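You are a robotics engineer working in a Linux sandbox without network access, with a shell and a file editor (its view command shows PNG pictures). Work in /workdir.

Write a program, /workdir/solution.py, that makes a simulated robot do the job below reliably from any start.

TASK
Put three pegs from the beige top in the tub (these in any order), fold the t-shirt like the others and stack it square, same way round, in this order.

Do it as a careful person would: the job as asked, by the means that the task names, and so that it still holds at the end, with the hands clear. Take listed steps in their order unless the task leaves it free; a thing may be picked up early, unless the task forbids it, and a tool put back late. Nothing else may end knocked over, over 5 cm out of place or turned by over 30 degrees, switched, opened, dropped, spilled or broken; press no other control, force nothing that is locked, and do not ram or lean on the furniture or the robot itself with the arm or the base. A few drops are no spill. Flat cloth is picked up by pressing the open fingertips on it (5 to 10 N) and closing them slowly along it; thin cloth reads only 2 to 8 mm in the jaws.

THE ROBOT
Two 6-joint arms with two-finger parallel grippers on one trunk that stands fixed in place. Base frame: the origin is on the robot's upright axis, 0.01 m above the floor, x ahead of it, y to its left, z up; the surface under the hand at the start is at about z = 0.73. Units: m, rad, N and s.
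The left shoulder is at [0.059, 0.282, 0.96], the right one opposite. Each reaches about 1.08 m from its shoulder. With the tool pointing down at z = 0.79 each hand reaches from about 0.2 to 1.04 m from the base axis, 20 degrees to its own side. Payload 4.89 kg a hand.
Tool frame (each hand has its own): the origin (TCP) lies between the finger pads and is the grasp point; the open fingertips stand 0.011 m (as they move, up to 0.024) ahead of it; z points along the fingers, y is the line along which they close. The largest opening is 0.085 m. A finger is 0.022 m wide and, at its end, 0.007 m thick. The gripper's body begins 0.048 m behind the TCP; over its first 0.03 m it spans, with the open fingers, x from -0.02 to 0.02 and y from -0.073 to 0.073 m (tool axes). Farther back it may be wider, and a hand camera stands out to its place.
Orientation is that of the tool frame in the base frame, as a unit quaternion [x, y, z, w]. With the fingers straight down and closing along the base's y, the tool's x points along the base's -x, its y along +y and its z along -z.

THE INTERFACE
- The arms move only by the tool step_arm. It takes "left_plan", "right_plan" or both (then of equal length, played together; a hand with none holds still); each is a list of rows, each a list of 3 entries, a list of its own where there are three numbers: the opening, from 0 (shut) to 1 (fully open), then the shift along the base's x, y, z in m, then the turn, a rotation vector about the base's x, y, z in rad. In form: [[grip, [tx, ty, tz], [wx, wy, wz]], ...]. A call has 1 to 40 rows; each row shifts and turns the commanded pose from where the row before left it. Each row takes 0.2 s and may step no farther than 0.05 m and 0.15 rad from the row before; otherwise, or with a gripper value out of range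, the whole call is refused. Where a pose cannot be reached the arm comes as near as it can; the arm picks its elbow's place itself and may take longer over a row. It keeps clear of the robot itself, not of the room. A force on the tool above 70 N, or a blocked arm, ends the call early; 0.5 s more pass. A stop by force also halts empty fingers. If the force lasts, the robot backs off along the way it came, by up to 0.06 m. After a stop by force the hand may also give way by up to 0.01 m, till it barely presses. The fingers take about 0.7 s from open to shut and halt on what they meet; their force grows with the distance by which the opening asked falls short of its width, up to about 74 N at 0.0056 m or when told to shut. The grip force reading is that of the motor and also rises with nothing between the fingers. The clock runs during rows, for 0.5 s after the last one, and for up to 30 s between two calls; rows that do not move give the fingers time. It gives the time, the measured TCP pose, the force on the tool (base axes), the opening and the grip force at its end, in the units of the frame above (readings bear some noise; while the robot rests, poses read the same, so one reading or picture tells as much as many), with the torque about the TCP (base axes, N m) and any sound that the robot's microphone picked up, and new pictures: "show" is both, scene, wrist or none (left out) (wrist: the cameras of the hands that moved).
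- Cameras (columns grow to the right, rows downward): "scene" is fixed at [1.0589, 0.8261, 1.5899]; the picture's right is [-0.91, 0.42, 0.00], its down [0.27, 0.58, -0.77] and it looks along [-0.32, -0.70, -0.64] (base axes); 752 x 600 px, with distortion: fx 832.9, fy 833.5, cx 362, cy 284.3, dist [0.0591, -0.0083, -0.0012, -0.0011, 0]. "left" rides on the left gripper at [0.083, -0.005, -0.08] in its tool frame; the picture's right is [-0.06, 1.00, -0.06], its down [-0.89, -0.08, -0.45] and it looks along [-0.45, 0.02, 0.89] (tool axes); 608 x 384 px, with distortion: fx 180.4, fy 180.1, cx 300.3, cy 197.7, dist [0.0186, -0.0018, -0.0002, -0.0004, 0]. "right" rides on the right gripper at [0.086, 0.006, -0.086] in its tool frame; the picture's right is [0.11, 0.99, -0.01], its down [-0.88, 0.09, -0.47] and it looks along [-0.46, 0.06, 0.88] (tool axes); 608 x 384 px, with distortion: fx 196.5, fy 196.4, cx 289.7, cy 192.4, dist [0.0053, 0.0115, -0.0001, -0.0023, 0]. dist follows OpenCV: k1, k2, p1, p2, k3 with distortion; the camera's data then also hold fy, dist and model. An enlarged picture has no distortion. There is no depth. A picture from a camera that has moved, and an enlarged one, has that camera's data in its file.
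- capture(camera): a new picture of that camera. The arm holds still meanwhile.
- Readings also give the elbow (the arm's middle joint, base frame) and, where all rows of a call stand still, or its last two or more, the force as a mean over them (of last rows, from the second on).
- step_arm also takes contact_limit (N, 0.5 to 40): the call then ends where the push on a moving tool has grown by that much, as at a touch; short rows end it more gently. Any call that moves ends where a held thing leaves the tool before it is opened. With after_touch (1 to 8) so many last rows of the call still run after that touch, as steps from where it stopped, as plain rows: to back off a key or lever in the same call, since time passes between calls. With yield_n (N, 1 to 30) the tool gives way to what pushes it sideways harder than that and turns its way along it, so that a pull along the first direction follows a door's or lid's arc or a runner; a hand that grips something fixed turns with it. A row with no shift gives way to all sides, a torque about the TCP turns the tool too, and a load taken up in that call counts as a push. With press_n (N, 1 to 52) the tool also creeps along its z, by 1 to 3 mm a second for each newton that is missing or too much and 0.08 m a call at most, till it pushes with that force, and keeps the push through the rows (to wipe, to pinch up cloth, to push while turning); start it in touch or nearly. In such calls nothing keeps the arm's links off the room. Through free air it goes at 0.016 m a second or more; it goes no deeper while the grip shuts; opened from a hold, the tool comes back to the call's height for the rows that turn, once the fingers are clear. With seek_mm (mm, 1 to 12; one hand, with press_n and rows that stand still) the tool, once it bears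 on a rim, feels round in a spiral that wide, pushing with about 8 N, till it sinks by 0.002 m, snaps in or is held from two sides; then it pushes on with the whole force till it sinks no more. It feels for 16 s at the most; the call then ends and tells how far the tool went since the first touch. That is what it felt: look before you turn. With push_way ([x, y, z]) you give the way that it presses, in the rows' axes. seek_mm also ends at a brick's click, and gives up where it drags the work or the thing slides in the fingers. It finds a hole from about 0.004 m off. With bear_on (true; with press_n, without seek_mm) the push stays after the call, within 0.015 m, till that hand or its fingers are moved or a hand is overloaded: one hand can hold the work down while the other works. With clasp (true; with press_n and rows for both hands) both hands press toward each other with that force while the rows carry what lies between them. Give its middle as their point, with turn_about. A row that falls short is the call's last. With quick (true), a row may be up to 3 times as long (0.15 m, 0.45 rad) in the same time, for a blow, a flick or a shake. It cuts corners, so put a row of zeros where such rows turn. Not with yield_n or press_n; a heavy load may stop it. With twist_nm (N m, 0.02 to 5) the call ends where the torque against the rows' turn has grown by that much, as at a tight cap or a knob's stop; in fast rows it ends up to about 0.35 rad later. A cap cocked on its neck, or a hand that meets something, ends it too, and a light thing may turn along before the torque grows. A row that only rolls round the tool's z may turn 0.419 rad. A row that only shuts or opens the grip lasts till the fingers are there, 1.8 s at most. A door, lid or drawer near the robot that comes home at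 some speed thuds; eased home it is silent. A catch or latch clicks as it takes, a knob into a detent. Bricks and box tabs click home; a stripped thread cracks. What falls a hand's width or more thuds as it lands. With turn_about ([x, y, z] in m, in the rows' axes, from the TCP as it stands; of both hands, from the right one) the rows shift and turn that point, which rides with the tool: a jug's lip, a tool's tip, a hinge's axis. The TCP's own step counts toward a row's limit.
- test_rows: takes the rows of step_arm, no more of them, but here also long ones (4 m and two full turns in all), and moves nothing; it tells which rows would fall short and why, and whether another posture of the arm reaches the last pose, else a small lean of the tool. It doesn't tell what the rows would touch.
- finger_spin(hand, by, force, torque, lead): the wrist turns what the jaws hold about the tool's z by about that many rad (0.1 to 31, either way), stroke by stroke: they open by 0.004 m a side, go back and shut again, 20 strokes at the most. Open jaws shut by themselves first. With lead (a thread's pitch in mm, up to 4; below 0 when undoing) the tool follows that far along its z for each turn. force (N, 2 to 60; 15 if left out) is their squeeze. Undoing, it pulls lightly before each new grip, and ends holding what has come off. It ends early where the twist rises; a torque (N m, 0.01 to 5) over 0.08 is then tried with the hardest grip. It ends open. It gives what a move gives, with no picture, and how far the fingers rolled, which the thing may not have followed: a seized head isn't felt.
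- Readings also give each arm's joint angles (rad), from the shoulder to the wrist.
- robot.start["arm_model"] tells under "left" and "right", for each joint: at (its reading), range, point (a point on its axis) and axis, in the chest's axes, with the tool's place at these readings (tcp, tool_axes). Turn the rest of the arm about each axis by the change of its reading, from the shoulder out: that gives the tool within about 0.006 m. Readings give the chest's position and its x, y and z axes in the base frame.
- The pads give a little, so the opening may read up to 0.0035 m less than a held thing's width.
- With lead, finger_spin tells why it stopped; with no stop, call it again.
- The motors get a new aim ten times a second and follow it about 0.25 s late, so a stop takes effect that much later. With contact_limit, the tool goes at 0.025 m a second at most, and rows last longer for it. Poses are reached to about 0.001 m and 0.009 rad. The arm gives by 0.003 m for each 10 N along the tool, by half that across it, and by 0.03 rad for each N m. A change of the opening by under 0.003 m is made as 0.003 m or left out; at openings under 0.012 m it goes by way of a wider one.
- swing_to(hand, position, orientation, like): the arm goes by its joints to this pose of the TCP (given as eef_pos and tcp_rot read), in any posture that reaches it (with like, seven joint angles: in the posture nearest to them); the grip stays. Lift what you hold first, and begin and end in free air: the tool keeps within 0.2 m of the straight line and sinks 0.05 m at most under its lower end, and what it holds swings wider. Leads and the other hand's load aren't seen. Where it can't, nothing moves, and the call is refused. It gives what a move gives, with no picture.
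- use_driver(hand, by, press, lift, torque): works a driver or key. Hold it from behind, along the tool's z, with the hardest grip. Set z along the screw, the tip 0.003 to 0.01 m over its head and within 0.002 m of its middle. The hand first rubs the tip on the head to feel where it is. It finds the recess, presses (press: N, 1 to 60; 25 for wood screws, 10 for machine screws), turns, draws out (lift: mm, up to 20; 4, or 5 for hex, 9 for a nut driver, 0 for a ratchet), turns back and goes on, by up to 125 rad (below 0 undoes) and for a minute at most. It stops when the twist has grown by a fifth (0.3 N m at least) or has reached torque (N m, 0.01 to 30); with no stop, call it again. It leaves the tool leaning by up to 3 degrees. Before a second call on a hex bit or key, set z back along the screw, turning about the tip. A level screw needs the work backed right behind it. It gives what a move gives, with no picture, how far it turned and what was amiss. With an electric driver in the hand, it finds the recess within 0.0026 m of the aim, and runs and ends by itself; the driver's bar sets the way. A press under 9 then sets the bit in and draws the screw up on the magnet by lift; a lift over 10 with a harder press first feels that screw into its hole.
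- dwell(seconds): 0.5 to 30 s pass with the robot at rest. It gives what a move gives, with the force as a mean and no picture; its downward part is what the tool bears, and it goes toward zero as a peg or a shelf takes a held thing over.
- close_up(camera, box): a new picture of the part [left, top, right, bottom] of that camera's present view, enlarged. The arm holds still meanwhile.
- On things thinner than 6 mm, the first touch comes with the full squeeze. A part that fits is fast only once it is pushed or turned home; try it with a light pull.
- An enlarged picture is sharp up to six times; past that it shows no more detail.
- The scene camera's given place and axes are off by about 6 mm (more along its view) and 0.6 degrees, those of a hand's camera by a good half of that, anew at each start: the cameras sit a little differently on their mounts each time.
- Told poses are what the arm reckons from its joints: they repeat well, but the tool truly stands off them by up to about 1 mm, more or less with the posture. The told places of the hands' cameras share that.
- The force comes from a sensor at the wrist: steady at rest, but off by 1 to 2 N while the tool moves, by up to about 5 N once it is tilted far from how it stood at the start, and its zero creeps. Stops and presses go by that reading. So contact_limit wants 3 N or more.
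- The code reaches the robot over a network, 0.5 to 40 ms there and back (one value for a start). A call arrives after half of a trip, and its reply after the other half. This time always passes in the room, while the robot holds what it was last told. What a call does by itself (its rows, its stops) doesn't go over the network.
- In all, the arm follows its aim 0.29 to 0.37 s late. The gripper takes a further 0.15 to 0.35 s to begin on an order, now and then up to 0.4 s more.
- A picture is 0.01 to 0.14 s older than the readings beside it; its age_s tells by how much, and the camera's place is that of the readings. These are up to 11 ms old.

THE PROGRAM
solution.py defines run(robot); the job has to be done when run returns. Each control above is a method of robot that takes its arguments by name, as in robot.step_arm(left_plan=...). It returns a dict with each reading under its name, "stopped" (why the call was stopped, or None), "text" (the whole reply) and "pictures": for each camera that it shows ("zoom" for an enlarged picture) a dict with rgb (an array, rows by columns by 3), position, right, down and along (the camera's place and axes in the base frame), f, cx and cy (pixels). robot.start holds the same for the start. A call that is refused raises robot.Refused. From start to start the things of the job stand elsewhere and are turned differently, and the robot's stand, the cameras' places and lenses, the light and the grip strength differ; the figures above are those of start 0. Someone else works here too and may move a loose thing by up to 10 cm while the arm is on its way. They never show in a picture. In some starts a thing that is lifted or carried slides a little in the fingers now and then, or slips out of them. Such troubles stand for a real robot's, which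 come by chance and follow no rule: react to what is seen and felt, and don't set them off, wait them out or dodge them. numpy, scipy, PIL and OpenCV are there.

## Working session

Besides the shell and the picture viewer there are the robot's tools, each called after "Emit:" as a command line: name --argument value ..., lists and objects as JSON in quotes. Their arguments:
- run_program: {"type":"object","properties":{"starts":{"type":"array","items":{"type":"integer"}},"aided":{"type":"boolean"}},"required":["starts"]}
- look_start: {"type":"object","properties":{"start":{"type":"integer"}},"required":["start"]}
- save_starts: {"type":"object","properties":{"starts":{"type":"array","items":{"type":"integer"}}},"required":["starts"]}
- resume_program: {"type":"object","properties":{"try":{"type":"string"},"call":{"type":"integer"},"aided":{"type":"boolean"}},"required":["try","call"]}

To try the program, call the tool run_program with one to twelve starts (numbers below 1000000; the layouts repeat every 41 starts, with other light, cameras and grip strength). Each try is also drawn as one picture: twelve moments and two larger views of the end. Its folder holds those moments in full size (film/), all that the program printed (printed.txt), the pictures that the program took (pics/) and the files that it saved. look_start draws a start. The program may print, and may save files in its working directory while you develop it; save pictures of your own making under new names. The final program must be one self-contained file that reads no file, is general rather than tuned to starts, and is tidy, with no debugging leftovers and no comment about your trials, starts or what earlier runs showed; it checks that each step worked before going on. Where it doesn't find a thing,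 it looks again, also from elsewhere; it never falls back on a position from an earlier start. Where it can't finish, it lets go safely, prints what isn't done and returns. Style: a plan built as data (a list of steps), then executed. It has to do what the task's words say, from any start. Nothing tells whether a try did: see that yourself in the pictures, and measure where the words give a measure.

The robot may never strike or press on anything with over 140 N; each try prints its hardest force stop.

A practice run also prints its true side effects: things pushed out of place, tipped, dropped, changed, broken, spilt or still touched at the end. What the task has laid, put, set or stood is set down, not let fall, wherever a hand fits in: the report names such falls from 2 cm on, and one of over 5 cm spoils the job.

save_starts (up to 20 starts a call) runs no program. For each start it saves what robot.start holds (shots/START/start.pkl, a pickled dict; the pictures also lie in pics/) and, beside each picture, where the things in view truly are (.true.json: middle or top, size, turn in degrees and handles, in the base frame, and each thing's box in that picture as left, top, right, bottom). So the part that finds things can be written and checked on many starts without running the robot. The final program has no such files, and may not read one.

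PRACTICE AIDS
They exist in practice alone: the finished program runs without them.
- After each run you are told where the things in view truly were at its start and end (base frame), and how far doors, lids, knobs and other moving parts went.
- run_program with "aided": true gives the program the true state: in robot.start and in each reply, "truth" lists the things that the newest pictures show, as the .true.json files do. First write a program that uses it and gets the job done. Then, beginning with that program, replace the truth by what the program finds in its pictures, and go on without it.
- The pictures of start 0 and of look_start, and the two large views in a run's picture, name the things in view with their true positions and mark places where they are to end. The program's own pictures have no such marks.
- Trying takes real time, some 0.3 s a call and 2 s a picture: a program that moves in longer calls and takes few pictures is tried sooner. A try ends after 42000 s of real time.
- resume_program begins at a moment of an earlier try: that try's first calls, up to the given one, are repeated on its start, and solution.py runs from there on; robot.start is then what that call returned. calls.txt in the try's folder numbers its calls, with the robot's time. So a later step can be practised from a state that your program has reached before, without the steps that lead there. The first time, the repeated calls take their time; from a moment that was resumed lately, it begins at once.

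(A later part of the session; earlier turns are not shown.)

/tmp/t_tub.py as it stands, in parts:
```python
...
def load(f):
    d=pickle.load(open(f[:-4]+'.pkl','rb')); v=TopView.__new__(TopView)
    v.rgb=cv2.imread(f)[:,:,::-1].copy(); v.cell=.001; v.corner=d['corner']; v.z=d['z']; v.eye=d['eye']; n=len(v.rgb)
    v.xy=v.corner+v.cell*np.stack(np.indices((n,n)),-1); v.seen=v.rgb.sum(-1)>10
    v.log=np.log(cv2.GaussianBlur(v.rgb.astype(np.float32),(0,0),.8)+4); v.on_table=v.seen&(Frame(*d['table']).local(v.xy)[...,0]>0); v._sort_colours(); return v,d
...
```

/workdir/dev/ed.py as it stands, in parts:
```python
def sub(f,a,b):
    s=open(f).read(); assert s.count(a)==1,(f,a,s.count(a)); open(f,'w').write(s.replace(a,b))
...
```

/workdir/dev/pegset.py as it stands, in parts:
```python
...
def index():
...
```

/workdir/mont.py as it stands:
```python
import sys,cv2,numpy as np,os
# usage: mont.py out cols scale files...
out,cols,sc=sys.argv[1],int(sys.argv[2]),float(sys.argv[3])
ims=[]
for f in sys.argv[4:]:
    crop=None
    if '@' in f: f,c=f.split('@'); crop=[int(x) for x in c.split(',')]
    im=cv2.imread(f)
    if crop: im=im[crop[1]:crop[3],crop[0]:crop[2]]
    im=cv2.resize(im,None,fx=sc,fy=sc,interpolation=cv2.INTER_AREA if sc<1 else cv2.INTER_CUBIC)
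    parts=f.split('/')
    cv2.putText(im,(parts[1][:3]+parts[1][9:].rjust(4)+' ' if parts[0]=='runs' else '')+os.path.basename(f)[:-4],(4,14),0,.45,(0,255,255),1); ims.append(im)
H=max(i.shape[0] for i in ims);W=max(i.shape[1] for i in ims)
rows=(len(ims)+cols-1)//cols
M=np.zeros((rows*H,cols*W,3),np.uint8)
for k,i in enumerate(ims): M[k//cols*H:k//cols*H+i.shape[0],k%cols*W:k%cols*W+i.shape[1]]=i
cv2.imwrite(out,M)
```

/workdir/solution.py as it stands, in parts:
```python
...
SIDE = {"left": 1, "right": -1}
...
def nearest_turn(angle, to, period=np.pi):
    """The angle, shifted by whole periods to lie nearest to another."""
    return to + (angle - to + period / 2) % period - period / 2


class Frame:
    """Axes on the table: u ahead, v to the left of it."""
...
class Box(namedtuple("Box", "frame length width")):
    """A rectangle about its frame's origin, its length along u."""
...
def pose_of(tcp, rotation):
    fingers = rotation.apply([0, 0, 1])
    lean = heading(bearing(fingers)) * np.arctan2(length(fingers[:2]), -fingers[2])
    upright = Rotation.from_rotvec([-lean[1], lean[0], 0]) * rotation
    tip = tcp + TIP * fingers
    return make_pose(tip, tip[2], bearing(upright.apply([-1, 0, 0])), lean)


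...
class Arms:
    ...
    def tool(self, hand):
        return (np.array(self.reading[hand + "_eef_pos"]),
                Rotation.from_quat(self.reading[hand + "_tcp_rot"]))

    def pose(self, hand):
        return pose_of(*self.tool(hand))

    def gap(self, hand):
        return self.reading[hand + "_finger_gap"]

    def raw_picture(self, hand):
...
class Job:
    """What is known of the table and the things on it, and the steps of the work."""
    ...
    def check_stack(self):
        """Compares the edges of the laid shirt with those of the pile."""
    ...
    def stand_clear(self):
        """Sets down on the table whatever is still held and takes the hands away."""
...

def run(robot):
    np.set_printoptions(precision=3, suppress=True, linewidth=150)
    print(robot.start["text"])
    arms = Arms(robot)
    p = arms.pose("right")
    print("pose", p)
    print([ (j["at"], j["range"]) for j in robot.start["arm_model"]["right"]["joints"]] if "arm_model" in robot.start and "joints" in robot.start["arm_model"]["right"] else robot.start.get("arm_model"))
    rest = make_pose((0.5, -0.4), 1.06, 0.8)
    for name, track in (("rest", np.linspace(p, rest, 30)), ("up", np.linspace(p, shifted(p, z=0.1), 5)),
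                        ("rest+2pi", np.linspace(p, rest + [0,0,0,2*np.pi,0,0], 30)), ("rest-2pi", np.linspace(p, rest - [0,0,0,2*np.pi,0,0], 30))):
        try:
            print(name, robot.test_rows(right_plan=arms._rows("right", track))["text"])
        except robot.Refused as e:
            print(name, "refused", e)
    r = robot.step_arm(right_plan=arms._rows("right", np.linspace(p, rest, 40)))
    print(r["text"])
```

```bash
cd /workdir && head -c 1500 runs/117_start34/printed.txt; echo; python3 - <<'EOF'
import pickle, glob
f = sorted(glob.glob('shots/*/start.pkl'))[0]
d = pickle.load(open(f,'rb'))
print(list(d))
print(d['left_joint angles'], d['right_joint angles'])
print(d['arm_model']['left']['axis']); print(d['arm_model']['right']['axis'])
EOF
cat dev/ed.py; cat build.py
```

```text
clock: 371.3
left_eef_pos: [0.5007, 0.46, 1.0831]
left_tcp_rot: [0.39, 0.921, -0.002, 0.003]
left_contact_force: [-0.8, 0.3, -0.6]
left_moment: [-0.05, -0.11, -0.01]
left_finger_gap: 0.0252
left_grip_force: 0.2
left_joint angles: [-0.401, -0.159, 0.0, 1.869, 1.71, 1.564, -1.204]
left_elbow: [0.0011, 0.3871, 1.3798]
right_eef_pos: [0.8291, -0.4451, 0.9563]
right_tcp_rot: [0.98, -0.001, 0.073, 0.183]
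right_contact_force: [0.6, 0.7, 0.5]
right_moment: [-0.09, 0.08, -0.07]
right_finger_gap: 0.0504
right_grip_force: 0.0
right_joint angles: [-0.098, 0.656, 0.0, 1.269, 2.115, 1.923, 3.011]
right_elbow: [0.319, -0.4389, 1.2969]
right joints allow a turn about the tool's z of: [0.0, -5.934]
chest position: [0.0002, -0.0002, 0.9599]
chest axes: [[1.0, -0.0001, -0.0001], [0.0001, 1.0, 0.0001], [0.0001, -0.0001, 1.0]]
pose [ 0.832 -0.453  0.935  3.14   0.147 -0.369]
{'left': {'at': [0.23544, 0.11554, 0.0, 1.7825, 1.89874, 1.56992, 0.2351], 'range': [[-2.96706, 2.96706], [-1.65806, 1.95477], [0.0, 0.0], [0.03491, 2.86234], [-1.15192, 4.76475], [-2.96706, 2.96706], [-3.05433, 3.05433]], 'point': [[0.06, 0.42, 0.0], [0.0278, 0.2858, 0.0], [0.0278, 0.2858, 0.0], [0.106, 0.4018, 0.4222], [0.467, 0.3152, 0.2961], [0.4373, 0.1917, 0.2961], [0.5346, 0.1682, 0.1962]], 'axis': [[0.0, 0.0, -1.0], [0.2333, 0.9724, 0.0], [0.0, 0.0, 0.0], [0.2333, 0.9724, 0.0], [-0.2333, -0.9724, 0.0], [0.9724, -0.2333, 0.0007], [-0.0005, 0.001, 1.0]], 'slides': [False, False, False, False, False, False, False], 'tcp'
['stopped', 'text', 'clock', 'left_eef_pos', 'left_tcp_rot', 'left_contact_force', 'left_moment', 'left_finger_gap', 'left_grip_force', 'left_joint angles', 'left_elbow', 'right_eef_pos', 'right_tcp_rot', 'right_contact_force', 'right_moment', 'right_finger_gap', 'right_grip_force', 'right_joint angles', 'right_elbow', 'chest position', 'chest axes', 'pictures', 'arm_model']
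[0.01, 0.154, 0.0, 1.618, 1.772, 1.571, 0.01] [0.063, 0.328, 0.0, 1.459, 1.791, 1.571, 0.063]
[[0.0, 0.0, -1.0], [0.0099, 1.0, 0.0], [0.0, 0.0, 0.0], [0.0099, 1.0, 0.0], [-0.0099, -1.0, 0.0], [1.0, -0.0099, 0.0001], [-0.0001, 0.0007, 1.0]]
[[0.0, 0.0, 1.0], [-0.0636, 0.998, 0.0], [0.0, 0.0, 0.0], [-0.0636, 0.998, 0.0], [0.0636, -0.998, 0.0], [-0.998, -0.0636, -0.0026], [0.0025, 0.0008, -1.0]]
def sub(f,a,b):
    s=open(f).read(); assert s.count(a)==1,(f,a,s.count(a)); open(f,'w').write(s.replace(a,b))
def between(f,a,b,new):
    s=open(f).read(); i=s.index(a); j=s.index(b,i) if b else len(s); open(f,'w').write(s[:i]+new+s[j:])
G,S,A,J=['/workdir/src/'+n for n in ('a_geom.py','b_see.py','c_arms.py','d_job.py')]
import sys,pickle,glob
# build.py final | build.py "variants dict by start" [snap] [extra files]
src=''.join(open(f).read() for f in sorted(glob.glob('/workdir/src/*.py')))
if sys.argv[1]=='final': src=''.join(l for l in src.splitlines(True) if not l.lstrip().startswith('note('))
else:
    V=eval(sys.argv[1]); V2={pickle.load(open(f'/workdir/shots/{i}/start.pkl','rb'))['pictures']['scene']['f']:v for i,v in V.items()}
    assert len(V2)==len(V)
    src+=f'\nVARIANTS={V2!r}\nSNAP={len(sys.argv)>2 and sys.argv[2]=="1"}\n'+open('/workdir/dev/hooks.py').read()+''.join(open(f).read() for f in sys.argv[3:])
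open('/workdir/solution.py','w').write(src); compile(src,'solution.py','exec')
```

```bash
cd /workdir && python3 - <<'EOF'
exec(open('dev/ed.py').read())
sub(A, '''    def pose(self, hand):
        return pose_of(*self.tool(hand))
''', '''    def pose(self, hand):
        """Where the hand is; the joints tell which way round the wrist is wound."""
        pose, joints = pose_of(*self.tool(hand)), self.reading[hand + "_joint angles"]
        pose[3] = nearest_turn(pose[3], SIDE[hand] * (joints[-1] - joints[0]), 2 * np.pi)
        return pose
''')
EOF
python3 build.py final && cp solution.py old/final_118.py && python3 - <<'EOF'
s = open('/workdir/old/final_118.py').read()
s = s[:s.index('def run(robot):')]
s += '''
def run(robot):
    np.set_printoptions(precision=3, suppress=True, linewidth=150)
    job = Job(robot)
    print(job.arms.pose("right"), job.arms.pose("left"))
    job.z = 0.749
    job.table = Frame((0.61, 0), 0)
    job.pile = Box(Frame((0.831, -0.548), -1.5), 0.19, 0.165)
    try:
        job.check_stack()
    except Trouble as t:
        print(t)
    print(job.arms.pose("right"))
    job.stand_clear()
    print(job.arms.pose("right"))
'''
open('/workdir/solution.py','w').write(s)
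EOF
```

```text
(no output)
```

Emit:
resume_program --try "116_start34" --call 194

```text
start 34: the program ran to its end; ended at 379 s after 5 calls; force stops 0; side effects: none; picture: runs/118_start34/film.png
truly, at the start (base frame, m): peg middle [0.728, 0.03, 0.754], turned -116.0 degrees; shirt tub top [0.864, 0.077, 0.753], turned -106.0 degrees; peg middle [0.808, -0.036, 0.754], turned -117.0 degrees; peg middle [0.794, 0.138, 0.754], turned -119.0 degrees; striped t-shirt middle [0.834, -0.215, 0.752], its own corners (two of the hem, then the upper outer ends) [[0.653, -0.08, 0.752], [0.652, -0.349, 0.754], [0.921, -0.425, 0.753], [0.923, -0.006, 0.753]], the middle of its top edge [0.995, -0.216, 0.751], 100% lying open; tub middle [0.864, 0.077, 0.765], turned -106.0 degrees
truly, at the end (base frame, m): peg middle [0.889, 0.07, 0.758], turned -106.0 degrees; shirt tub top [0.864, 0.077, 0.753], turned -106.0 degrees; peg middle [0.869, 0.077, 0.758], turned -106.0 degrees; peg middle [0.845, 0.084, 0.758], turned -106.0 degrees; striped t-shirt middle [0.836, -0.544, 0.804], its own corners (two of the hem, then the upper outer ends) [[0.852, -0.612, 0.8], [0.812, -0.632, 0.803], [0.876, -0.546, 0.798], [0.793, -0.56, 0.804]], the middle of its top edge [0.838, -0.628, 0.806], 25% lying open
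[ 0.832 -0.453  0.935 -3.144  0.147 -0.369] [ 0.501  0.46   1.06  -0.801  0.004 -0.006]
The shirt is stacked, its edges within 14 mm of the pile's.
[ 0.833 -0.611  1.052 -1.569  0.031  0.167]
[ 0.499 -0.4    1.06   0.801  0.009 -0.001]
```

```bash
cd /workdir && python3 build.py final && md5sum solution.py old/final_118.py && diff old/final_116.py solution.py
```

```text
a2efa528c2e5e22325bce32eef0af3b1  solution.py
a2efa528c2e5e22325bce32eef0af3b1  old/final_118.py
554c554,557
<         return pose_of(*self.tool(hand))
---
>         """Where the hand is; the joints tell which way round the wrist is wound."""
>         pose, joints = pose_of(*self.tool(hand)), self.reading[hand + "_joint angles"]
>         pose[3] = nearest_turn(pose[3], SIDE[hand] * (joints[-1] - joints[0]), 2 * np.pi)
>         return pose
```

Emit:
run_program --starts '[71,72,73,74,75,76,77,78,79,80,81,82]'

```text
start 71: the program ran to its end; ended at 465 s after 206 calls; force stops 0; side effects: none; picture: runs/119_start71/film.png
truly, at the start (base frame, m): peg middle [0.761, -0.061, 0.741], turned -97.0 degrees; shirt tub top [0.871, 0.052, 0.74], turned -99.0 degrees; peg middle [0.714, 0.001, 0.741], turned -101.0 degrees; peg middle [0.775, 0.129, 0.741], turned -40.0 degrees; striped t-shirt middle [0.834, -0.242, 0.74], its own corners (two of the hem, then the upper outer ends) [[0.701, -0.213, 0.759], [0.65, -0.372, 0.741], [0.92, -0.449, 0.739], [0.92, -0.031, 0.74]], the middle of its top edge [0.994, -0.24, 0.738], 100% lying open; folded blue t-shirt middle [0.783, -0.582, 0.766]; folded green t-shirt middle [0.792, -0.582, 0.746]
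truly, at the end (base frame, m): peg middle [0.897, 0.046, 0.745], turned -98.0 degrees; shirt tub top [0.871, 0.052, 0.74], turned -99.0 degrees; peg middle [0.873, 0.05, 0.745], turned -99.0 degrees; peg middle [0.85, 0.054, 0.745], turned -99.0 degrees; striped t-shirt middle [0.777, -0.593, 0.789], its own corners (two of the hem, then the upper outer ends) [[0.81, -0.507, 0.782], [0.832, -0.555, 0.787], [0.769, -0.557, 0.788], [0.792, -0.611, 0.786]], the middle of its top edge [0.842, -0.538, 0.784], 28% lying open
The shirt is stacked, its edges within 11 mm of the pile's.

start 72: the program ran to its end; ended at 367 s after 187 calls; force stops 0; side effects: none; picture: runs/119_start72/film.png
truly, at the start (base frame, m): peg middle [0.756, -0.068, 0.752], turned -97.0 degrees; shirt tub top [0.893, 0.031, 0.75], turned -84.0 degrees; peg middle [0.794, 0.071, 0.752], turned -95.0 degrees; peg middle [0.719, 0.005, 0.752], turned -96.0 degrees; striped t-shirt middle [0.829, -0.263, 0.749], its own corners (two of the hem, then the upper outer ends) [[0.656, -0.117, 0.748], [0.639, -0.386, 0.751], [0.904, -0.478, 0.749], [0.93, -0.06, 0.75]], the middle of its top edge [0.99, -0.274, 0.748], 100% lying open; tub middle [0.893, 0.031, 0.763], turned -84.0 degrees
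truly, at the end (base frame, m): peg middle [0.919, 0.034, 0.756], turned -84.0 degrees; shirt tub top [0.893, 0.031, 0.75], turned -84.0 degrees; peg middle [0.896, 0.031, 0.756], turned -84.0 degrees; peg middle [0.872, 0.029, 0.756], turned -84.0 degrees; striped t-shirt middle [0.742, -0.594, 0.8], its own corners (two of the hem, then the upper outer ends) [[0.79, -0.52, 0.795], [0.838, -0.581, 0.798], [0.777, -0.656, 0.795], [0.773, -0.611, 0.812]], the middle of its top edge [0.815, -0.545, 0.796], 28% lying open; folded blue t-shirt middle [0.749, -0.593, 0.775]
The shirt is stacked, its edges within 13 mm of the pile's.

start 73: the program ran to its end; ended at 400 s after 212 calls; force stops 0; side effects: none; picture: runs/119_start73/film.png
truly, at the start (base frame, m): peg middle [0.774, 0.022, 0.747], turned -84.0 degrees; shirt tub top [0.872, 0.072, 0.746], turned -97.0 degrees; peg middle [0.762, 0.131, 0.747], turned -63.0 degrees; peg middle [0.727, 0.018, 0.747], turned -89.0 degrees; striped t-shirt middle [0.855, -0.224, 0.746], its own corners (two of the hem, then the upper outer ends) [[0.662, -0.121, 0.749], [0.754, -0.303, 0.766], [0.943, -0.428, 0.743], [0.925, -0.011, 0.745]], the middle of its top edge [1.008, -0.217, 0.743], 93% lying open; folded blue t-shirt middle [0.806, -0.535, 0.771]; tub middle [0.872, 0.072, 0.758], turned -97.0 degrees
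truly, at the end (base frame, m): peg middle [0.897, 0.069, 0.751], turned -98.0 degrees; shirt tub top [0.872, 0.072, 0.746], turned -97.0 degrees; peg middle [0.878, 0.071, 0.751], turned -97.0 degrees; peg middle [0.852, 0.073, 0.751], turned -97.0 degrees; striped t-shirt middle [0.809, -0.544, 0.796], its own corners (two of the hem, then the upper outer ends) [[0.867, -0.637, 0.77], [0.811, -0.641, 0.789], [0.815, -0.536, 0.803], [0.897, -0.603, 0.767]], the middle of its top edge [0.791, -0.606, 0.8], 27% lying open
The shirt is stacked, its edges within 24 mm of the pile's.

start 74: the program ran to its end; ended at 307 s after 167 calls; force stops 0; side effects: none; picture: runs/119_start74/film.png
truly, at the start (base frame, m): peg middle [0.693, 0.196, 0.737], turned -97.0 degrees; shirt tub top [0.877, 0.205, 0.736], turned -85.0 degrees; peg middle [0.738, 0.075, 0.737], turned -79.0 degrees; peg middle [0.761, 0.257, 0.737], turned -93.0 degrees; striped t-shirt middle [0.864, -0.093, 0.735], its own corners (two of the hem, then the upper outer ends) [[0.665, 0.015, 0.735], [0.702, -0.251, 0.737], [0.98, -0.289, 0.736], [0.923, 0.126, 0.736]], the middle of its top edge [1.024, -0.071, 0.734], 100% lying open; folded blue t-shirt middle [0.895, -0.448, 0.762]; folded green t-shirt middle [0.897, -0.456, 0.742]
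truly, at the end (base frame, m): peg middle [0.904, 0.205, 0.741], turned -85.0 degrees; shirt tub top [0.882, 0.206, 0.736], turned -85.0 degrees; peg middle [0.885, 0.205, 0.741], turned -84.0 degrees; peg middle [0.862, 0.203, 0.741], turned -85.0 degrees; striped t-shirt middle [0.89, -0.444, 0.787], its own corners (two of the hem, then the upper outer ends) [[0.967, -0.465, 0.783], [0.937, -0.482, 0.786], [0.921, -0.465, 0.777], [0.886, -0.49, 0.787]], the middle of its top edge [0.97, -0.481, 0.783], 27% lying open
The shirt is stacked, its edges within 12 mm of the pile's.

start 75: the program ran to its end; ended at 481 s after 225 calls; force stops 0; side effects: none; picture: runs/119_start75/film.png
truly, at the start (base frame, m): peg middle [0.728, 0.03, 0.754], turned -116.0 degrees; shirt tub top [0.864, 0.077, 0.753], turned -106.0 degrees; peg middle [0.808, -0.036, 0.754], turned -117.0 degrees; peg middle [0.794, 0.138, 0.754], turned -119.0 degrees; striped t-shirt middle [0.834, -0.215, 0.752], its own corners (two of the hem, then the upper outer ends) [[0.653, -0.08, 0.752], [0.652, -0.349, 0.754], [0.921, -0.425, 0.753], [0.923, -0.006, 0.753]], the middle of its top edge [0.995, -0.216, 0.751], 100% lying open; folded blue t-shirt middle [0.831, -0.548, 0.778]; tub middle [0.864, 0.077, 0.765], turned -106.0 degrees; folded green t-shirt middle [0.825, -0.554, 0.759]
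truly, at the end (base frame, m): peg middle [0.888, 0.069, 0.758], turned -106.0 degrees; shirt tub top [0.864, 0.077, 0.753], turned -106.0 degrees; peg middle [0.867, 0.074, 0.758], turned -105.0 degrees; peg middle [0.843, 0.079, 0.758], turned -106.0 degrees; striped t-shirt middle [0.83, -0.544, 0.805], its own corners (two of the hem, then the upper outer ends) [[0.858, -0.629, 0.8], [0.785, -0.642, 0.802], [0.846, -0.548, 0.793], [0.794, -0.537, 0.814]], the middle of its top edge [0.825, -0.622, 0.808], 24% lying open
The shirt is stacked, its edges within 11 mm of the pile's.

start 76: the program ran to its end; ended at 410 s after 226 calls; force stops 0; side effects: none; picture: runs/119_start76/film.png
truly, at the start (base frame, m): peg middle [0.766, -0.055, 0.741], turned -91.0 degrees; shirt tub top [0.873, -0.017, 0.74], turned -110.0 degrees; peg middle [0.702, -0.091, 0.741], turned -124.0 degrees; peg middle [0.78, 0.047, 0.741], turned -84.0 degrees; striped t-shirt middle [0.804, -0.309, 0.739], its own corners (two of the hem, then the upper outer ends) [[0.634, -0.159, 0.738], [0.712, -0.339, 0.742], [0.866, -0.527, 0.738], [0.91, -0.111, 0.74]], the middle of its top edge [0.961, -0.327, 0.738], 100% lying open; folded blue t-shirt middle [0.738, -0.656, 0.765]; folded green t-shirt middle [0.739, -0.664, 0.746]
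truly, at the end (base frame, m): peg middle [0.898, -0.025, 0.745], turned -111.0 degrees; shirt tub top [0.873, -0.017, 0.74], turned -110.0 degrees; peg middle [0.88, -0.015, 0.745], turned -110.0 degrees; peg middle [0.855, -0.006, 0.745], turned -110.0 degrees; striped t-shirt middle [0.729, -0.649, 0.789], its own corners (two of the hem, then the upper outer ends) [[0.795, -0.678, 0.787], [0.771, -0.706, 0.793], [0.771, -0.637, 0.787], [0.704, -0.67, 0.788]], the middle of its top edge [0.799, -0.702, 0.784], 26% lying open
The shirt is stacked, its edges within 4 mm of the pile's.

start 77: the program ran to its end; ended at 322 s after 169 calls; force stops 0; side effects: none; picture: runs/119_start77/film.png
truly, at the start (base frame, m): peg middle [0.662, -0.071, 0.736], turned -101.0 degrees; shirt tub top [0.869, -0.045, 0.736], turned -92.0 degrees; peg middle [0.744, -0.126, 0.736], turned -134.0 degrees; peg middle [0.78, 0.033, 0.736], turned -115.0 degrees; striped t-shirt middle [0.789, -0.335, 0.735], its own corners (two of the hem, then the upper outer ends) [[0.632, -0.175, 0.733], [0.59, -0.441, 0.735], [0.849, -0.553, 0.734], [0.908, -0.158, 0.737]], the middle of its top edge [0.946, -0.355, 0.733], 100% lying open; tub middle [0.869, -0.045, 0.748], turned -92.0 degrees
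truly, at the end (base frame, m): peg middle [0.896, -0.045, 0.741], turned -92.0 degrees; shirt tub top [0.869, -0.045, 0.736], turned -92.0 degrees; peg middle [0.873, -0.043, 0.741], turned -93.0 degrees; peg middle [0.849, -0.043, 0.741], turned -93.0 degrees; striped t-shirt middle [0.745, -0.678, 0.787], its own corners (two of the hem, then the upper outer ends) [[0.795, -0.63, 0.792], [0.831, -0.67, 0.786], [0.756, -0.647, 0.791], [0.767, -0.71, 0.789]], the middle of its top edge [0.822, -0.634, 0.784], 28% lying open
The shirt is stacked, its edges within 10 mm of the pile's.

start 78: the program ran to its end; ended at 390 s after 194 calls; force stops 0; side effects: none; picture: runs/119_start78/film.png
truly, at the start (base frame, m): peg middle [0.697, 0.143, 0.744], turned -35.0 degrees; shirt tub top [0.879, 0.18, 0.743], turned -68.0 degrees; peg middle [0.752, 0.179, 0.744], turned -78.0 degrees; peg middle [0.767, 0.044, 0.744], turned -107.0 degrees; striped t-shirt middle [0.87, -0.125, 0.743], its own corners (two of the hem, then the upper outer ends) [[0.796, -0.116, 0.765], [0.698, -0.272, 0.745], [0.975, -0.321, 0.741], [0.93, 0.095, 0.742]], the middle of its top edge [1.025, -0.105, 0.741], 96% lying open; tub middle [0.879, 0.18, 0.755], turned -68.0 degrees; folded blue t-shirt middle [0.777, -0.443, 0.768]; folded green t-shirt middle [0.784, -0.446, 0.748]
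truly, at the end (base frame, m): peg middle [0.9, 0.189, 0.748], turned -69.0 degrees; shirt tub top [0.879, 0.18, 0.743], turned -68.0 degrees; peg middle [0.883, 0.182, 0.748], turned -69.0 degrees; peg middle [0.86, 0.173, 0.748], turned -68.0 degrees; striped t-shirt middle [0.768, -0.442, 0.791], its own corners (two of the hem, then the upper outer ends) [[0.823, -0.403, 0.797], [0.84, -0.433, 0.79], [0.773, -0.439, 0.785], [0.795, -0.471, 0.79]], the middle of its top edge [0.849, -0.408, 0.787], 27% lying open; folded blue t-shirt middle [0.776, -0.444, 0.767]; folded green t-shirt middle [0.784, -0.446, 0.748]
The shirt is stacked, its edges within 8 mm of the pile's.

start 79: the program ran to its end; ended at 386 s after 192 calls; force stops 0; side effects: none; picture: runs/119_start79/film.png
truly, at the start (base frame, m): peg middle [0.722, 0.17, 0.735], turned -75.0 degrees; shirt tub top [0.813, 0.311, 0.734], turned -72.0 degrees; peg middle [0.716, 0.365, 0.735], turned -82.0 degrees; peg middle [0.643, 0.258, 0.735], turned -68.0 degrees; striped t-shirt middle [0.859, 0.021, 0.733], its own corners (two of the hem, then the upper outer ends) [[0.647, 0.102, 0.732], [0.72, -0.157, 0.735], [1.0, -0.156, 0.733], [0.887, 0.246, 0.734]], the middle of its top edge [1.014, 0.065, 0.732], 100% lying open
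truly, at the end (base frame, m): peg middle [0.838, 0.316, 0.739], turned -72.0 degrees; shirt tub top [0.813, 0.311, 0.734], turned -72.0 degrees; peg middle [0.819, 0.308, 0.739], turned -72.0 degrees; peg middle [0.795, 0.303, 0.739], turned -73.0 degrees; striped t-shirt middle [0.912, -0.313, 0.785], its own corners (two of the hem, then the upper outer ends) [[0.895, -0.21, 0.772], [0.949, -0.247, 0.77], [0.97, -0.304, 0.772], [0.939, -0.317, 0.791]], the middle of its top edge [0.915, -0.232, 0.773], 23% lying open
The shirt is stacked, its edges within 6 mm of the pile's.

start 80: the program ran to its end; ended at 426 s after 201 calls; force stops 0; side effects: none; picture: runs/119_start80/film.png
truly, at the start (base frame, m): peg middle [0.745, -0.013, 0.75], turned -121.0 degrees; shirt tub top [0.893, -0.061, 0.75], turned -112.0 degrees; peg middle [0.778, -0.162, 0.75], turned -114.0 degrees; peg middle [0.794, -0.005, 0.75], turned -92.0 degrees; striped t-shirt middle [0.794, -0.346, 0.749], its own corners (two of the hem, then the upper outer ends) [[0.631, -0.188, 0.748], [0.716, -0.362, 0.759], [0.846, -0.567, 0.748], [0.91, -0.155, 0.749]], the middle of its top edge [0.95, -0.372, 0.747], 99% lying open; folded blue t-shirt middle [0.739, -0.709, 0.775]; folded green t-shirt middle [0.743, -0.716, 0.755]; tub middle [0.893, -0.061, 0.761], turned -112.0 degrees
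truly, at the end (base frame, m): peg middle [0.917, -0.071, 0.754], turned -113.0 degrees; shirt tub top [0.893, -0.061, 0.75], turned -112.0 degrees; peg middle [0.897, -0.063, 0.754], turned -112.0 degrees; peg middle [0.874, -0.052, 0.754], turned -112.0 degrees; striped t-shirt middle [0.725, -0.702, 0.799], its own corners (two of the hem, then the upper outer ends) [[0.806, -0.708, 0.805], [0.789, -0.744, 0.795], [0.733, -0.701, 0.792], [0.721, -0.756, 0.797]], the middle of its top edge [0.807, -0.726, 0.806], 26% lying open
The shirt is stacked, its edges within 4 mm of the pile's.

start 81: the program ran to its end; ended at 390 s after 194 calls; force stops 0; side effects: none; picture: runs/119_start81/film.png
truly, at the start (base frame, m): peg middle [0.724, 0.136, 0.741], turned -97.0 degrees; shirt tub top [0.874, 0.165, 0.74], turned -81.0 degrees; peg middle [0.772, 0.195, 0.741], turned -72.0 degrees; peg middle [0.778, 0.091, 0.741], turned -119.0 degrees; striped t-shirt middle [0.866, -0.133, 0.739], its own corners (two of the hem, then the upper outer ends) [[0.667, -0.027, 0.738], [0.782, -0.135, 0.751], [0.974, -0.335, 0.739], [0.925, 0.08, 0.738]], the middle of its top edge [1.023, -0.119, 0.738], 97% lying open; folded blue t-shirt middle [0.768, -0.435, 0.765]; folded green t-shirt middle [0.775, -0.44, 0.746]
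truly, at the end (base frame, m): peg middle [0.905, 0.17, 0.745], turned -81.0 degrees; shirt tub top [0.878, 0.165, 0.74], turned -81.0 degrees; peg middle [0.88, 0.167, 0.745], turned -81.0 degrees; peg middle [0.857, 0.163, 0.745], turned -81.0 degrees; striped t-shirt middle [0.754, -0.431, 0.79], its own corners (two of the hem, then the upper outer ends) [[0.825, -0.415, 0.797], [0.829, -0.445, 0.791], [0.766, -0.381, 0.783], [0.756, -0.467, 0.795]], the middle of its top edge [0.828, -0.414, 0.8], 24% lying open; folded blue t-shirt middle [0.768, -0.435, 0.765]; folded green t-shirt middle [0.775, -0.44, 0.746]
The shirt is stacked, its edges within 8 mm of the pile's.

start 82: the program ran to its end; ended at 294 s after 158 calls; force stops 0; side effects: none; picture: runs/119_start82/film.png
truly, at the start (base frame, m): peg middle [0.776, 0.042, 0.735], turned -116.0 degrees; shirt tub top [0.884, 0.151, 0.734], turned -90.0 degrees; peg middle [0.737, 0.162, 0.735], turned -94.0 degrees; peg middle [0.778, 0.177, 0.735], turned -81.0 degrees; striped t-shirt middle [0.854, -0.139, 0.734], its own corners (two of the hem, then the upper outer ends) [[0.663, -0.027, 0.732], [0.698, -0.294, 0.734], [0.979, -0.327, 0.733], [0.835, -0.015, 0.744]], the middle of its top edge [1.008, -0.107, 0.732], 96% lying open; tub middle [0.884, 0.151, 0.746], turned -90.0 degrees
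truly, at the end (base frame, m): peg middle [0.908, 0.147, 0.739], turned -91.0 degrees; shirt tub top [0.884, 0.151, 0.734], turned -90.0 degrees; peg middle [0.89, 0.147, 0.739], turned -90.0 degrees; peg middle [0.865, 0.147, 0.739], turned -90.0 degrees; striped t-shirt middle [0.834, -0.444, 0.783], its own corners (two of the hem, then the upper outer ends) [[0.918, -0.448, 0.783], [0.899, -0.483, 0.78], [0.878, -0.432, 0.776], [0.829, -0.487, 0.782]], the middle of its top edge [0.911, -0.48, 0.785], 28% lying open
The shirt is stacked, its edges within 6 mm of the pile's.
```

```bash
cd /workdir && rm -f pics/m0.png && python3 mont.py pics/m0.png 4 0.7 $(for d in runs/119_*; do ls $d/pics/*zoom*.png | tail -1; done)
```

```text
(no output)
```

View /workdir/pics/m0.png

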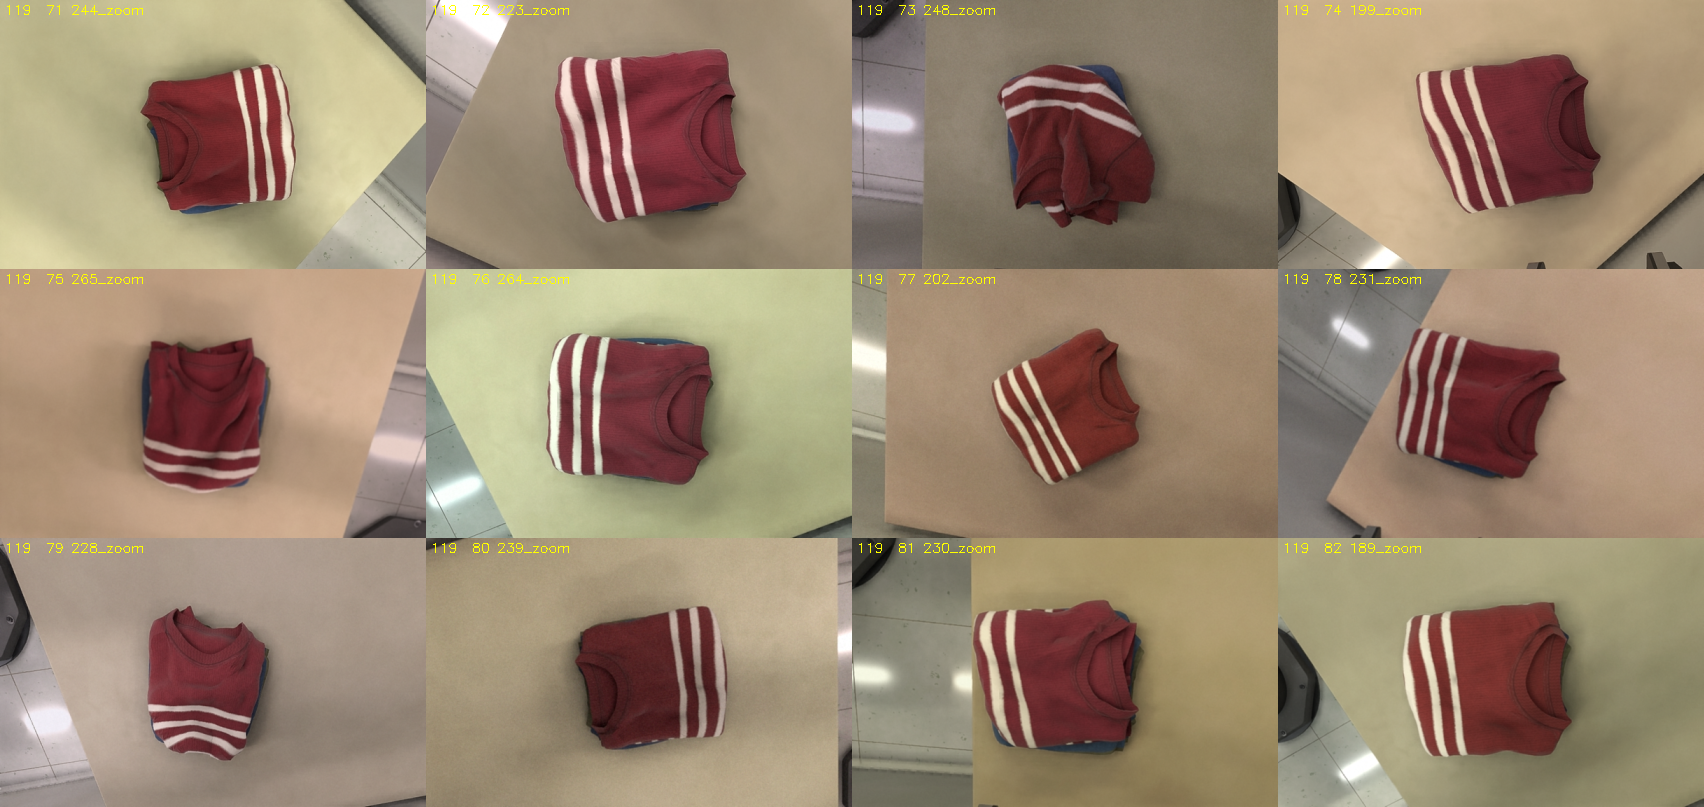

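```bash
cd /workdir && ls runs/119_start73/pics/*.png | tail -22; tail -45 runs/119_start73/calls.txt | tr '\n' ';'; rm -f pics/m0.png && python3 mont.py pics/m0.png 4 0.7 $(ls runs/119_start73/pics/*.png | tail -12)
```

```text
runs/119_start73/pics/112_zoom.png
runs/119_start73/pics/127_zoom.png
runs/119_start73/pics/133_zoom.png
runs/119_start73/pics/135_zoom.png
runs/119_start73/pics/140_zoom.png
runs/119_start73/pics/145_zoom.png
runs/119_start73/pics/150_zoom.png
runs/119_start73/pics/154_zoom.png
runs/119_start73/pics/159_zoom.png
runs/119_start73/pics/164_zoom.png
runs/119_start73/pics/166_zoom.png
runs/119_start73/pics/175_zoom.png
runs/119_start73/pics/184_zoom.png
runs/119_start73/pics/193_zoom.png
runs/119_start73/pics/202_zoom.png
runs/119_start73/pics/204_zoom.png
runs/119_start73/pics/212_left.png
runs/119_start73/pics/213_right.png
runs/119_start73/pics/220_zoom.png
runs/119_start73/pics/222_zoom.png
runs/119_start73/pics/228_zoom.png
runs/119_start73/pics/248_zoom.png
168 319.6 s step_arm;169 319.6 s close_up;170 320.7 s step_arm;171 320.7 s close_up;172 324.5 s step_arm;173 329.1 s step_arm;174 330.3 s step_arm;175 334.6 s step_arm;176 336.9 s step_arm;177 340.6 s step_arm;178 340.6 s capture;179 340.6 s capture;180 343.5 s step_arm;181 344.7 s step_arm;182 346.5 s step_arm;183 350.7 s step_arm;184 352.9 s step_arm;185 352.9 s close_up;186 355.4 s step_arm;187 355.4 s close_up;188 358.9 s step_arm;189 361.5 s step_arm;190 365.3 s step_arm;191 366.9 s step_arm;192 366.9 s close_up;193 367.0 s test_rows;194 367.0 s test_rows;195 367.0 s test_rows;196 367.0 s test_rows;197 367.0 s test_rows;198 367.0 s test_rows;199 367.0 s test_rows;200 367.0 s test_rows;201 367.0 s test_rows;202 367.0 s test_rows;203 372.0 s step_arm;204 373.6 s step_arm;205 375.7 s step_arm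;206 382.7 s step_arm;207 387.1 s step_arm;208 389.5 s step_arm;209 392.1 s step_arm;210 395.6 s step_arm;211 395.6 s close_up;212 399.9 s step_arm;
```

View /workdir/pics/m0.png

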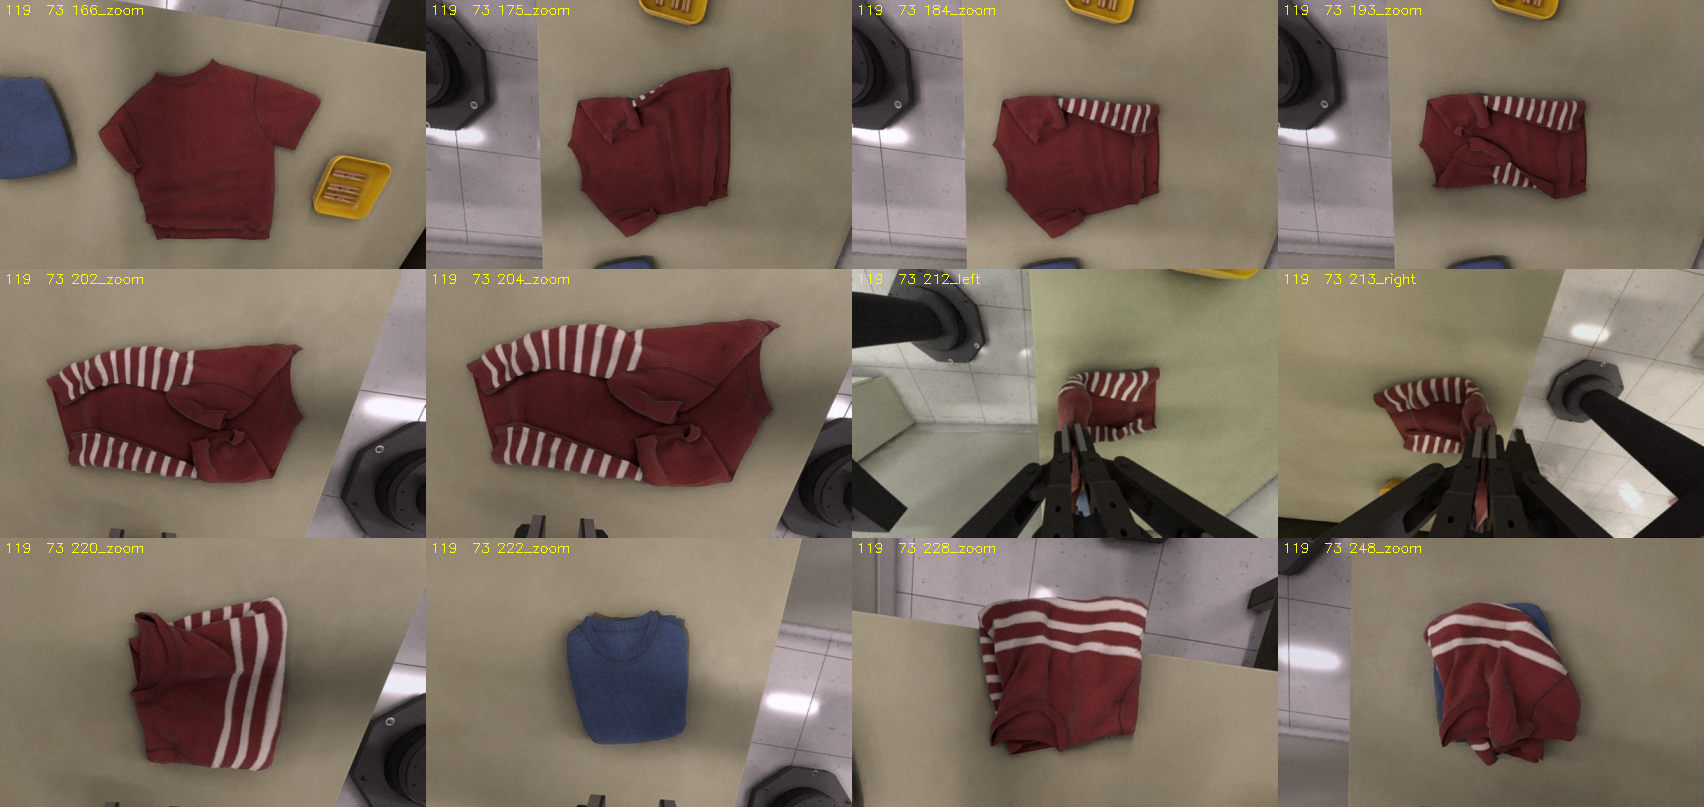

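```bash
cd /workdir && ls runs/119_start73/pics/*zoom.png | tail -26 | head -8; sed -n 85,145p runs/119_start73/calls.txt | tr '\n' ';'; rm -f pics/m0.png && python3 mont.py pics/m0.png 3 0.9 $(ls runs/119_start73/pics/*zoom.png | tail -21 | head -12)
```

```text
runs/119_start73/pics/086_zoom.png
runs/119_start73/pics/088_zoom.png
runs/119_start73/pics/091_zoom.png
runs/119_start73/pics/104_zoom.png
runs/119_start73/pics/108_zoom.png
runs/119_start73/pics/110_zoom.png
runs/119_start73/pics/112_zoom.png
runs/119_start73/pics/127_zoom.png
85 131.2 s close_up;86 135.6 s step_arm;87 138.9 s step_arm;88 138.9 s close_up;89 139.9 s step_arm;90 139.9 s close_up;91 141.9 s step_arm;92 141.9 s close_up;93 144.6 s step_arm;94 149.2 s step_arm;95 151.1 s step_arm;96 155.0 s step_arm;97 156.2 s step_arm;98 160.2 s step_arm;99 166.9 s step_arm;100 168.1 s step_arm;101 169.7 s step_arm;102 174.3 s step_arm;103 177.7 s step_arm;104 177.7 s close_up;105 180.3 s step_arm;106 182.0 s step_arm;107 184.4 s step_arm;108 187.4 s step_arm;109 187.4 s close_up;110 188.5 s step_arm;111 188.5 s close_up;112 193.7 s step_arm;113 196.1 s step_arm;114 198.9 s step_arm;115 198.9 s close_up;116 201.7 s step_arm;117 204.7 s step_arm;118 207.4 s step_arm;119 207.5 s close_up;120 210.2 s step_arm;121 213.3 s step_arm;122 216.0 s step_arm;123 216.0 s close_up;124 221.6 s step_arm;125 224.0 s step_arm;126 226.6 s step_arm;127 226.6 s close_up;128 229.4 s step_arm;129 232.4 s step_arm;130 235.1 s step_arm;131 235.1 s close_up;132 237.9 s step_arm;133 240.9 s step_arm;134 243.7 s step_arm;135 243.7 s close_up;136 246.3 s step_arm;137 246.3 s close_up;138 249.2 s step_arm;139 250.2 s step_arm;140 254.0 s step_arm;141 257.2 s step_arm;142 258.5 s step_arm;143 260.1 s step_arm;144 264.4 s step_arm;145 264.4 s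 close_up;
```

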